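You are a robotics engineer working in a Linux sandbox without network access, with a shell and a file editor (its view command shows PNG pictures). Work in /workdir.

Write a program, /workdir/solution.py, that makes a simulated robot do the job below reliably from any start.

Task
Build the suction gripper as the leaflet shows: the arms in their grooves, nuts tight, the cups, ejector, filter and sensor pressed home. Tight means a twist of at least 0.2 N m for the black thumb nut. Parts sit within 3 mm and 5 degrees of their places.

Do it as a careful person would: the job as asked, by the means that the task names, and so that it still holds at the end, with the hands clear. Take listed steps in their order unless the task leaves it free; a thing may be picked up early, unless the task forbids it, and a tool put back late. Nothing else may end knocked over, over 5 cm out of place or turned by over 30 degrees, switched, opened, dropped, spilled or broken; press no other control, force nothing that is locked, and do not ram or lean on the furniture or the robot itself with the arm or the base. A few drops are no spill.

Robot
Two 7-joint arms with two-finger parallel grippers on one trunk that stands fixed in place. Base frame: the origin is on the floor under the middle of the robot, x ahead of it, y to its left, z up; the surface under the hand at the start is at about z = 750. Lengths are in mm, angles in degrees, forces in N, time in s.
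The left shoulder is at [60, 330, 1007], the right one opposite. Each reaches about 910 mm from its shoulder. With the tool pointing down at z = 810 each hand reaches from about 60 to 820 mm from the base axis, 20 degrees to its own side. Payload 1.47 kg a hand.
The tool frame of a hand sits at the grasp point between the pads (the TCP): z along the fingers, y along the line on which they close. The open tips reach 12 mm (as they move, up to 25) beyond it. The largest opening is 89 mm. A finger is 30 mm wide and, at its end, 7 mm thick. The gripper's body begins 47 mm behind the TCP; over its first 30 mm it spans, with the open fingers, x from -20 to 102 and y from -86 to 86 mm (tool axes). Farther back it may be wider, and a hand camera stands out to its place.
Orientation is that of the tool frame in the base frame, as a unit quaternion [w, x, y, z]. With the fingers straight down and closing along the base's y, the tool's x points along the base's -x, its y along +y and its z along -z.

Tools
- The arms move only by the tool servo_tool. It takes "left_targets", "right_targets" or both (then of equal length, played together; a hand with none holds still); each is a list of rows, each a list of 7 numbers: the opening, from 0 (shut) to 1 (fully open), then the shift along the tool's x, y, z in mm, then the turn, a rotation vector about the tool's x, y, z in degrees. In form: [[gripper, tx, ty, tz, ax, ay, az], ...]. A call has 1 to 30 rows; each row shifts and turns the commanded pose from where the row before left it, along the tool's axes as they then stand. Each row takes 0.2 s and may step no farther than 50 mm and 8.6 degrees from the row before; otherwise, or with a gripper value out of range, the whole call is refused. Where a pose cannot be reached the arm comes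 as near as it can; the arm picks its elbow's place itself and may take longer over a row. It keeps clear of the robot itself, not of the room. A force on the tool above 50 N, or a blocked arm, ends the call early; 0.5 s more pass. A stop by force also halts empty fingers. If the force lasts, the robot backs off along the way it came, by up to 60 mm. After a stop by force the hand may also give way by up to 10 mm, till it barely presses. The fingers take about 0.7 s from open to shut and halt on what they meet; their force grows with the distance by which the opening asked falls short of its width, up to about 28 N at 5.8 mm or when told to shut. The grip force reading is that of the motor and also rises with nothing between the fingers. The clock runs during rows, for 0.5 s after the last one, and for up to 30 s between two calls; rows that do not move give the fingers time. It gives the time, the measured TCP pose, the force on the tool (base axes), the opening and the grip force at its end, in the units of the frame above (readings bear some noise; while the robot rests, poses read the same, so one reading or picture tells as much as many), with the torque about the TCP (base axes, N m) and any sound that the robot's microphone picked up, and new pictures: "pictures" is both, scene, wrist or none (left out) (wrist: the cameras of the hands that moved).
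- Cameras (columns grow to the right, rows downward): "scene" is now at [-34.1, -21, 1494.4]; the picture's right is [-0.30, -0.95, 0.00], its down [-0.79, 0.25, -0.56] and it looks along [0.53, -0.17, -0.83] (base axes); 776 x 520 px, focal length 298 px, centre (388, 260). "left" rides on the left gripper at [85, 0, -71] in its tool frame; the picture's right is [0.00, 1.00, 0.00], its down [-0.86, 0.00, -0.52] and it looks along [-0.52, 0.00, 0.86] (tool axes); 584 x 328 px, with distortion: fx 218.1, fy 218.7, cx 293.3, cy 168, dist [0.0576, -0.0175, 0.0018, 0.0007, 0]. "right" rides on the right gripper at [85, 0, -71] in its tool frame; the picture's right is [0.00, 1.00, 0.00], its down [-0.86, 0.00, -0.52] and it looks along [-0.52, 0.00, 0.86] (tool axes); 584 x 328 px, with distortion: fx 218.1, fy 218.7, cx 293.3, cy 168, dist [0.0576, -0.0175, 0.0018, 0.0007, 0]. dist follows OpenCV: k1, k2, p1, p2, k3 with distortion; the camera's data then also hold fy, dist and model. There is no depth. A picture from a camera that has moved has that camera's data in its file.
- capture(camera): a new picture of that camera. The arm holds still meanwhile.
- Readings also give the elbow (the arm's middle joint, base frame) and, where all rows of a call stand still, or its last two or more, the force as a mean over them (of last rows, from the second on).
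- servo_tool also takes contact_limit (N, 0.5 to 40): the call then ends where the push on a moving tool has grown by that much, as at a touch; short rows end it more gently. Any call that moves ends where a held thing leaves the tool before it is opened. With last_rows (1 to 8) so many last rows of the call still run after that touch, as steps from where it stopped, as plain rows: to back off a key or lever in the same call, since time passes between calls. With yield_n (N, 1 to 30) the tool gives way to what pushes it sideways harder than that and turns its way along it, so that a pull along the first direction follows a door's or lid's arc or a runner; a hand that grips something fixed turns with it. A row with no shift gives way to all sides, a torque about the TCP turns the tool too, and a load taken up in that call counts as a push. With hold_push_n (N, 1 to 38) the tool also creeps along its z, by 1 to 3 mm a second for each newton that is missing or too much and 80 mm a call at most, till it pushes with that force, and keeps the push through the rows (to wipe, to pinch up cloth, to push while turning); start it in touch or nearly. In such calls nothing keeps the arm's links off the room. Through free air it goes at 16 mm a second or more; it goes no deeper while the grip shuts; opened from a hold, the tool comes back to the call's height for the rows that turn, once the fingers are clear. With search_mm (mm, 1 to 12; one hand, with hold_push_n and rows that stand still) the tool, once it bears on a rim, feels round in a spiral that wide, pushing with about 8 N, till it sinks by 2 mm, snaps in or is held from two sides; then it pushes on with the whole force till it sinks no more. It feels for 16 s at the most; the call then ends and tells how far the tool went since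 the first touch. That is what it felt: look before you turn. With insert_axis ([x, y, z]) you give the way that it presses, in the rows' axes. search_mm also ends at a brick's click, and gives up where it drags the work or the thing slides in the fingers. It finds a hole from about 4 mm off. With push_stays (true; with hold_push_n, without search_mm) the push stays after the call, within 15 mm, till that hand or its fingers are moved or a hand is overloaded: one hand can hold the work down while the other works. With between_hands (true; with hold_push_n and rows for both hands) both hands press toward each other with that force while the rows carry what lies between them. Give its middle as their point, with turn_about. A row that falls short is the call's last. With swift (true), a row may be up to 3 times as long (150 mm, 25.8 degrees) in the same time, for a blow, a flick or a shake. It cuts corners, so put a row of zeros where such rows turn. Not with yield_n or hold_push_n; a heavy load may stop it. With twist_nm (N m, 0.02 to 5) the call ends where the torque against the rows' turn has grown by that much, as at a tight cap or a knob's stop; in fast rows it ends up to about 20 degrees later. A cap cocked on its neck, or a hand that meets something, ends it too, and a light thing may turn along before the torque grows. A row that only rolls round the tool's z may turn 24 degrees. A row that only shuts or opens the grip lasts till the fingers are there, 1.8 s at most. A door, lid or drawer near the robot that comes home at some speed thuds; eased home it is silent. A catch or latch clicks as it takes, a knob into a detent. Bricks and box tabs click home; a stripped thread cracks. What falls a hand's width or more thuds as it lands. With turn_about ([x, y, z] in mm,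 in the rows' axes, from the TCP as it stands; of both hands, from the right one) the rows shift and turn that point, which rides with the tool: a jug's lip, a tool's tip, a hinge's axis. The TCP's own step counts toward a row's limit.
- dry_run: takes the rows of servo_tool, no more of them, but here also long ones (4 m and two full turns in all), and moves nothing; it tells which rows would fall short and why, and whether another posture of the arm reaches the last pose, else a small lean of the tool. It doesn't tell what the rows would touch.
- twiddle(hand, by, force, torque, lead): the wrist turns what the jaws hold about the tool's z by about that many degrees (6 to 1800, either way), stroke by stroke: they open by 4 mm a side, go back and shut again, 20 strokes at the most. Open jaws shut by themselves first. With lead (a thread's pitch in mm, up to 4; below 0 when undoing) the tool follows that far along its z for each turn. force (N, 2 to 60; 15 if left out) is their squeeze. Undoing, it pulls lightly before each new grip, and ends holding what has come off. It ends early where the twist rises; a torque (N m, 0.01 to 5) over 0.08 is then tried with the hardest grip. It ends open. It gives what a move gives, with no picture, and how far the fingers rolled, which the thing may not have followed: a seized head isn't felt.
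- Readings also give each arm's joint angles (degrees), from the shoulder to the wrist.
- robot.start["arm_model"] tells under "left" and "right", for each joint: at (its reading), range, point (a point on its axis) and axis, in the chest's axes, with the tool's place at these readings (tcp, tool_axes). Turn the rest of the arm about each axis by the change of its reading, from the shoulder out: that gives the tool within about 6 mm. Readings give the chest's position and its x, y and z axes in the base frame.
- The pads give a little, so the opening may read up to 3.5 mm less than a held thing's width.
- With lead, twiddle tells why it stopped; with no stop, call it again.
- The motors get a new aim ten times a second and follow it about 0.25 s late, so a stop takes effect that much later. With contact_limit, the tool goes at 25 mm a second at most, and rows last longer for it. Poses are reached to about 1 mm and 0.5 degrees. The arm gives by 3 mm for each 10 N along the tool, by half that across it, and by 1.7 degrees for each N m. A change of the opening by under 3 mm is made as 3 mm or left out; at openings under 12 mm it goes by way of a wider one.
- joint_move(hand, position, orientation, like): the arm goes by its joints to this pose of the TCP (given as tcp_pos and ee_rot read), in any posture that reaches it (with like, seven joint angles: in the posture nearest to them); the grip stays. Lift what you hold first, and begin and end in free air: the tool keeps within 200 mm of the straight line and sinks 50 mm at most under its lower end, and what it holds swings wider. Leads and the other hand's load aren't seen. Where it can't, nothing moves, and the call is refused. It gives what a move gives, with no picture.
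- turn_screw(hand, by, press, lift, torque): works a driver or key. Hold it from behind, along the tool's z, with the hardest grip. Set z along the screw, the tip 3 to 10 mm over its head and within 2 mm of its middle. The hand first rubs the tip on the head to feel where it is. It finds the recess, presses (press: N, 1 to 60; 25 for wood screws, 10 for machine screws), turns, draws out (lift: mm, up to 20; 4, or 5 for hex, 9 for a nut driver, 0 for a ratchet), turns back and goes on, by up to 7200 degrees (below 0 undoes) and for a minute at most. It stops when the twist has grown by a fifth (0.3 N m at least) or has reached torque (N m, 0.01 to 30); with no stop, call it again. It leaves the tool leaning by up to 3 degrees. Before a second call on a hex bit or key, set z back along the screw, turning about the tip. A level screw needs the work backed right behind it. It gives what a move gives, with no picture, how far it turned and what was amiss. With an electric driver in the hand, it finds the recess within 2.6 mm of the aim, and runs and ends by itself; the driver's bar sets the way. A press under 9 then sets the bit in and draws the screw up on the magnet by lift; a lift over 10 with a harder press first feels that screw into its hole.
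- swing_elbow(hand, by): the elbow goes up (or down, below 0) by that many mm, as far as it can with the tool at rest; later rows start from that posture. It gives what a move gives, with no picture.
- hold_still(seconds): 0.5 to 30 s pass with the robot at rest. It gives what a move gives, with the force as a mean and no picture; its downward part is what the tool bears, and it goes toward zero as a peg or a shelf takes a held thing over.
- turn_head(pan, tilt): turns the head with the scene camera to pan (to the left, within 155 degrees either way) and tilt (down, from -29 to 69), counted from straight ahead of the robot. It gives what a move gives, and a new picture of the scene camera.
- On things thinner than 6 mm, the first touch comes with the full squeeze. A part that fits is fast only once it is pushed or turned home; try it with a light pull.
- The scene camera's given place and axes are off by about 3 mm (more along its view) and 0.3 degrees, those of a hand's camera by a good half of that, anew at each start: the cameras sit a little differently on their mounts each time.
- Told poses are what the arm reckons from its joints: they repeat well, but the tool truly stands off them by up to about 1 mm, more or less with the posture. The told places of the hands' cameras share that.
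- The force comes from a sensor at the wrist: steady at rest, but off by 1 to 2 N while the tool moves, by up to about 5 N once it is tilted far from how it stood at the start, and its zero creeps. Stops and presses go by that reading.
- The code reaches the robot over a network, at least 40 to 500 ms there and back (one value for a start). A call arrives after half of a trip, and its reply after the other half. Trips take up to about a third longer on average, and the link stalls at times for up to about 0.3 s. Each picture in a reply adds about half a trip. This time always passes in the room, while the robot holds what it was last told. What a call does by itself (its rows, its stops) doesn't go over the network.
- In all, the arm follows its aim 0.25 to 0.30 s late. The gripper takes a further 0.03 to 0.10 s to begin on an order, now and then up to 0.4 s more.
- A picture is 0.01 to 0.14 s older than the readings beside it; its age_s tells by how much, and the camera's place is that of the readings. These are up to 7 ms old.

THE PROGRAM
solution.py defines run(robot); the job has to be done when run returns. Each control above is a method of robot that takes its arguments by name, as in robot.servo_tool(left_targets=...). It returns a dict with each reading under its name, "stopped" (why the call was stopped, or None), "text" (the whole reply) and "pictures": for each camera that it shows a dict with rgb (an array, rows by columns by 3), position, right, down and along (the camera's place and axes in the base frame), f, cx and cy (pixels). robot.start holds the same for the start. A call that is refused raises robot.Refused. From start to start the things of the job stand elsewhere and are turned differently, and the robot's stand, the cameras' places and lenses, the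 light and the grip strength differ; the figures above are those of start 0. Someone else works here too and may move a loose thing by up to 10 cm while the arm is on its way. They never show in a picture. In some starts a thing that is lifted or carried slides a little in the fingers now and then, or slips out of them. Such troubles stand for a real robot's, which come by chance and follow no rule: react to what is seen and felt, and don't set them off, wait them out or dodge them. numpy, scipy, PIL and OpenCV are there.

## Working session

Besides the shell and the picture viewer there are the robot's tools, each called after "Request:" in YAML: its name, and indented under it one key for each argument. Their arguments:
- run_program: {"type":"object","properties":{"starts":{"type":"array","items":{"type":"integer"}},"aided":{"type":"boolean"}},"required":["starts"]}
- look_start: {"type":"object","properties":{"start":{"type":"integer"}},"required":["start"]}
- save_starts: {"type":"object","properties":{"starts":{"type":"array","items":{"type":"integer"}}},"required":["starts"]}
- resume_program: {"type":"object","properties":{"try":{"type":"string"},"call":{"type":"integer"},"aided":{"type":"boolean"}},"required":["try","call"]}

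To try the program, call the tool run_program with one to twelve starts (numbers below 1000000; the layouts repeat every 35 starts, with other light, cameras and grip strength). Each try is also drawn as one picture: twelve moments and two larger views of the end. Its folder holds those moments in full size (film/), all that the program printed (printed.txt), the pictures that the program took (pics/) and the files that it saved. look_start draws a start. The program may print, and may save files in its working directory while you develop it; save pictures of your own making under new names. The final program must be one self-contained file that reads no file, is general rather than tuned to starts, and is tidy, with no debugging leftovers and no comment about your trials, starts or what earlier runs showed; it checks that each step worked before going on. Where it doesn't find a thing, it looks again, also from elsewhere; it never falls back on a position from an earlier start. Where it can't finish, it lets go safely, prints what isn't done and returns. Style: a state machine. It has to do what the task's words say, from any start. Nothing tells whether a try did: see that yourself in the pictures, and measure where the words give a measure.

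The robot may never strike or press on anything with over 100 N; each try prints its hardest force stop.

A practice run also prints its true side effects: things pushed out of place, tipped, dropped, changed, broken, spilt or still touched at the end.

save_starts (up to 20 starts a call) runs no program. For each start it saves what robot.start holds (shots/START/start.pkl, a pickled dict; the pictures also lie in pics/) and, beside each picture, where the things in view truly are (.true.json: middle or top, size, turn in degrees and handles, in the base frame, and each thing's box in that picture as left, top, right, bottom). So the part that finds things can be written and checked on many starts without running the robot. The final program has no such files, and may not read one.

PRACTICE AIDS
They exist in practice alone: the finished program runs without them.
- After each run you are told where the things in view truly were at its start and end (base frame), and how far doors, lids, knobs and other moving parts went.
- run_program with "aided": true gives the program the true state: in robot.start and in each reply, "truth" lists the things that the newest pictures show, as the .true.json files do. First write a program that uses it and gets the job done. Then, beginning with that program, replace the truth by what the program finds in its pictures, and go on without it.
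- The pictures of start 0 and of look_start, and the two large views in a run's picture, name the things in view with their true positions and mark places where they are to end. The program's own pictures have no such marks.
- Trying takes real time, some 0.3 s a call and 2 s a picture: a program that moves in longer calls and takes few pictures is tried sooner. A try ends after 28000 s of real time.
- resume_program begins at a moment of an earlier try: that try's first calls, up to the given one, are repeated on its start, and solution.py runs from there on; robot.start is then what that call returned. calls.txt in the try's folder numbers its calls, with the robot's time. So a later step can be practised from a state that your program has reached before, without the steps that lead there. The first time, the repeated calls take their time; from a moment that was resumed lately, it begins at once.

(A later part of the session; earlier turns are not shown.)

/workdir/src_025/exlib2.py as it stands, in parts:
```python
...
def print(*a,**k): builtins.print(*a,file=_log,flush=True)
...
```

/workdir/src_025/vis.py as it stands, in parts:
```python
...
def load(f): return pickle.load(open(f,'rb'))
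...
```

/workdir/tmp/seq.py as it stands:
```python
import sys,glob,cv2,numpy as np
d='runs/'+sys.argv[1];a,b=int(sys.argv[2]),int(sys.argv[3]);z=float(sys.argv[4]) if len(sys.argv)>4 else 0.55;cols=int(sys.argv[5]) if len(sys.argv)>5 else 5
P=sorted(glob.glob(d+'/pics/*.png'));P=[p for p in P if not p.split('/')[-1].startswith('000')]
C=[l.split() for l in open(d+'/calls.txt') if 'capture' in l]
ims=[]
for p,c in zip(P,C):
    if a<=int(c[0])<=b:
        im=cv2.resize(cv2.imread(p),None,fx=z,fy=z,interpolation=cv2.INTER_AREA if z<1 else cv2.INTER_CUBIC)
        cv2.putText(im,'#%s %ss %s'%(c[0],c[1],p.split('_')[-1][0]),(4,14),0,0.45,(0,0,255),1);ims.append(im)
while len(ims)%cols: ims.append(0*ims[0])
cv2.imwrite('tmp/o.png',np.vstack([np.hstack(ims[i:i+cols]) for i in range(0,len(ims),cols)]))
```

View /workdir/tmp/o.png

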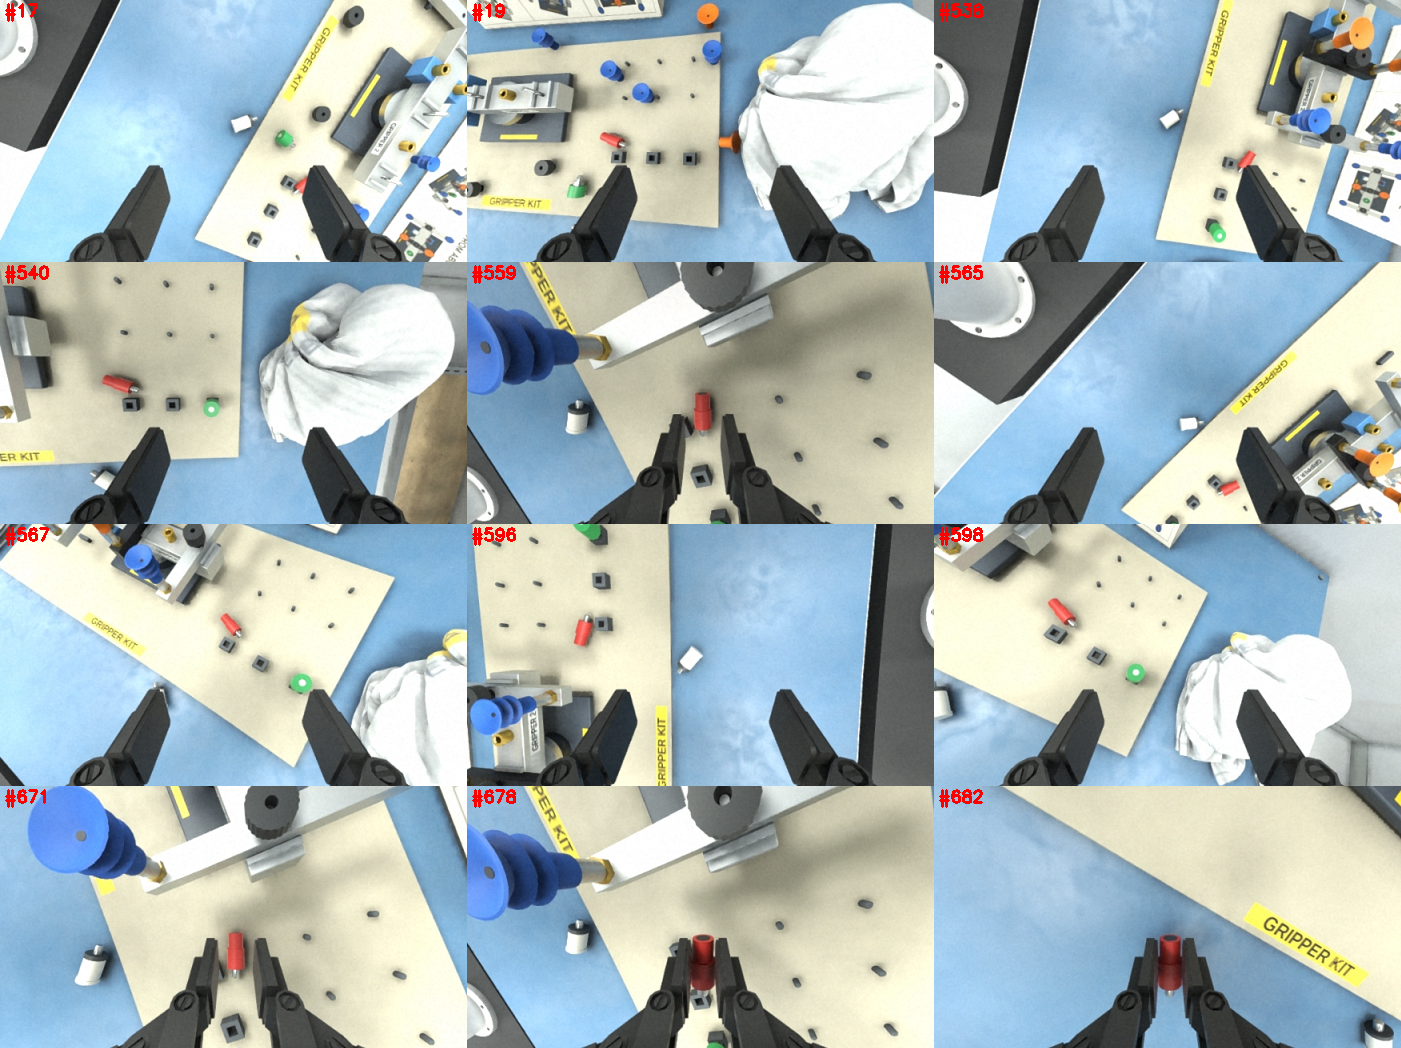

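```bash
cd /workdir; python - <<'E'
import glob,json
for run in ('025_start1427','025_start1407','025_start1422'):
    d='runs/'+run
    P=[p for p in sorted(glob.glob(d+'/pics/*.png')) if not p.split('/')[-1].startswith('000')]
    C=[int(l.split()[0]) for l in open(d+'/calls.txt') if 'capture' in l]
    a,b={'025_start1427':(440,600),'025_start1407':(430,520),'025_start1422':(150,260)}[run]
    print(run,' '.join('%d%s(%d,%d,%d)'%(c,p.split('_')[-1][0],*json.load(open(p[:-3]+'json'))['position']) for c,p in zip(C,P) if a<c<b))
E
python tmp/seq.py 025_start1427 470 560 0.5 5
```

```text
025_start1427 445r(792,-449,922) 447r(645,-210,1006) 449r(644,-210,989) 451r(643,-209,983) 461r(643,-209,970) 463r(648,-208,966) 467r(648,-207,1021) 471r(538,-150,1020) 475r(779,-348,922) 487r(664,-257,1018) 489r(655,-454,1019) 492r(798,-445,905) 499r(789,-442,906) 503r(309,51,875) 511r(386,27,947) 518r(384,29,946) 522r(659,-13,983) 524r(660,-12,967) 526r(660,-12,959) 534r(660,-11,947) 538r(659,-11,1001) 543r(608,-144,1017) 547r(817,-480,940) 554r(814,-484,941) 557r(648,-134,1022) 559r(645,-139,1007) 562r(645,-141,1062) 564r(648,-100,1021) 566r(647,-99,1005) 568r(648,-99,996) 577r(648,-100,985) 579r(651,-99,983) 583r(655,-105,1039) 587r(570,-37,1018) 592r(317,-379,942) 599r(317,-379,942)
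025_start1407 432r(539,-100,992) 434r(539,-101,985) 445r(538,-101,971) 449r(537,-100,1027) 452r(481,-208,1022) 455r(860,-356,932) 465r(764,-256,1019) 467r(758,-452,1018) 470r(739,-393,940) 477r(739,-392,941) 481r(752,-69,1022) 483r(748,-69,1009) 485r(747,-69,1000) 494r(748,-71,988) 498r(749,-73,1045) 502r(692,15,1017) 506r(777,-312,844) 513r(775,-312,843) 518r(613,-63,1035)
025_start1422 155r(600,91,915) 158r(712,-15,980) 160r(711,-13,965) 162r(712,-14,957) 172r(713,-14,1002) 176r(595,15,994) 180r(712,-15,1001) 182r(712,-14,1000) 191r(722,-37,991) 195r(617,25,993) 199r(451,-75,907) 209r(296,-58,1018) 211r(403,-223,1018) 214r(368,-204,908) 221r(374,-200,907) 224r(699,-340,981) 226r(699,-340,967) 228r(698,-339,959) 239r(697,-339,1003) 242r(699,-220,993) 245r(722,-258,1000) 247r(722,-258,1000) 256r(577,-339,993)
```

```bash
cd /workdir; python - <<'E'
import glob,cv2,numpy as np
ims=[]
for run,cs in (('025_start1427',(475,487,489,492)),('025_start1427',(557,559,562,564)),('025_start1407',(455,465,467,470)),('025_start1422',(199,209,211,214))):
    d='runs/'+run
    P=[p for p in sorted(glob.glob(d+'/pics/*.png')) if not p.split('/')[-1].startswith('000')]
    C=[int(l.split()[0]) for l in open(d+'/calls.txt') if 'capture' in l];D=dict(zip(C,P))
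    for c in cs:
        im=cv2.resize(cv2.imread(D[c]),None,fx=.62,fy=.62,interpolation=cv2.INTER_AREA);cv2.putText(im,'%s #%d'%(run[-4:],c),(4,16),0,.5,(0,0,255),2);ims.append(im)
cv2.imwrite('tmp/o.png',np.vstack([np.hstack(ims[i:i+4]) for i in range(0,16,4)]))
E
sed -n 475,487p runs/025_start1427/calls.txt; echo; sed -n 455,465p runs/025_start1407/calls.txt; echo; sed -n 199,209p runs/025_start1422/calls.txt
```

```text
475 1258.7 s capture
476 1260.4 s servo_tool
477 1262.9 s servo_tool
478 1265.0 s servo_tool
479 1266.9 s servo_tool
480 1268.6 s servo_tool
481 1270.2 s servo_tool
482 1271.6 s servo_tool
483 1273.3 s servo_tool
484 1275.9 s servo_tool
485 1278.5 s joint_move
486 1279.8 s servo_tool
487 1280.0 s capture

455 1218.7 s capture
456 1220.2 s servo_tool
457 1222.7 s servo_tool
458 1224.8 s servo_tool
459 1226.2 s servo_tool
460 1227.5 s servo_tool
461 1229.4 s servo_tool
462 1231.7 s servo_tool
463 1233.7 s joint_move
464 1235.0 s servo_tool
465 1235.2 s capture

199 542.1 s capture
200 543.9 s servo_tool
201 546.6 s servo_tool
202 548.8 s servo_tool
203 550.5 s servo_tool
204 551.9 s servo_tool
205 553.8 s servo_tool
206 556.2 s servo_tool
207 560.0 s joint_move
208 561.5 s servo_tool
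209 561.7 s capture
```

View /workdir/tmp/o.png

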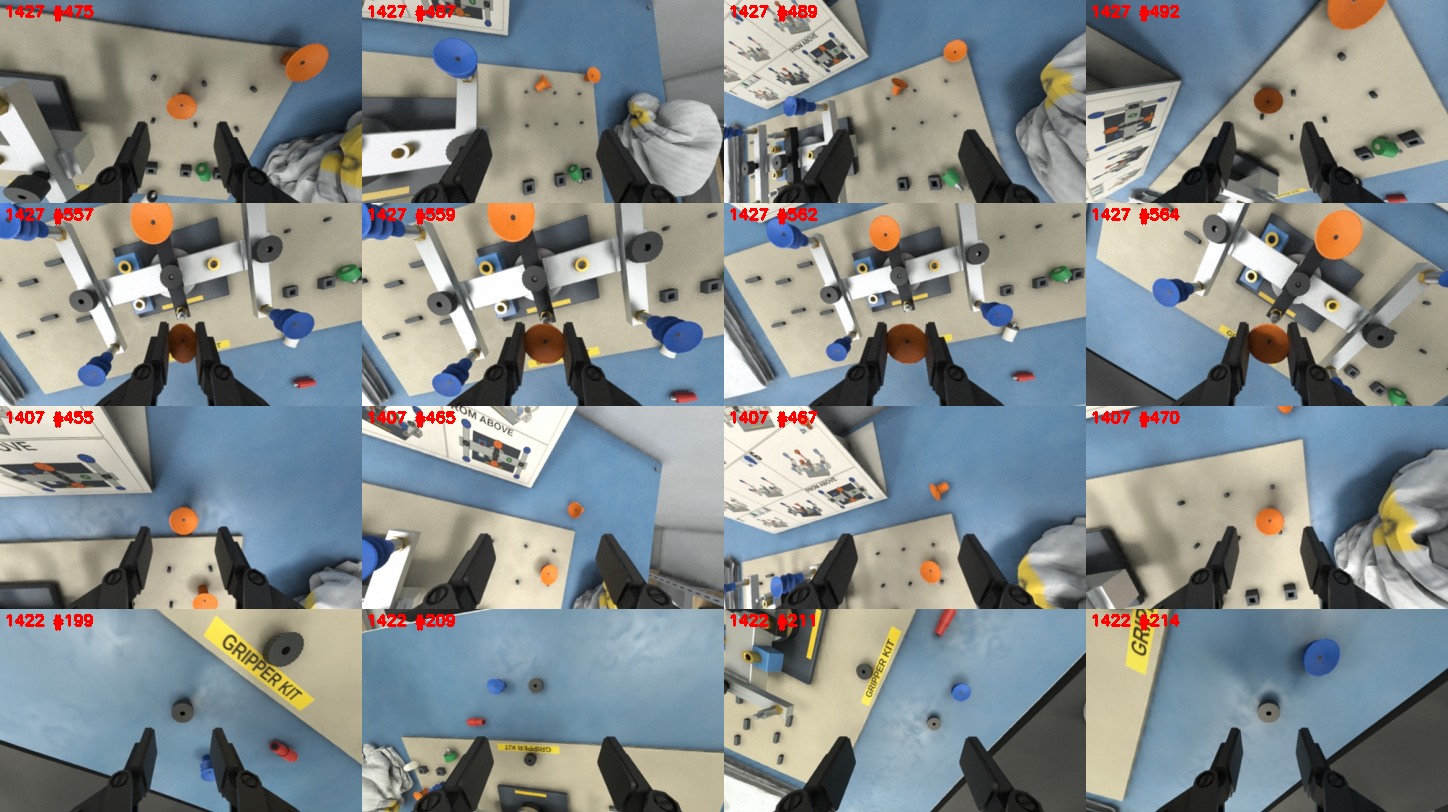

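```bash
cd /workdir; cmp solution.py tmp/solution_025.py && echo same; sed -n 1,22p solution.py; grep -n '#' solution.py | grep -iE 'start [0-9]|trial|run [0-9]|debug|todo|earlier' ; wc -l solution.py
```

```text
same
"""Builds the suction gripper of the leaflet with two arms, from pictures and touch.

The hand cameras find the kit's board, the gripper body and the loose parts by comparing their pictures
with models of the things. A planner picks grasps, and sets a part down for a new grasp where it lies
badly. A state machine (class Job) takes the leaflet's steps in order and checks each one.
Lengths are in mm, angles in degrees, forces in N.
"""
import collections
import contextlib
import copy
import functools
import heapq
import itertools
from dataclasses import dataclass, field

import cv2
import numpy as np
import scipy.linalg
from scipy.spatial.transform import Rotation

cv2.setNumThreads(1)

2592 solution.py
```

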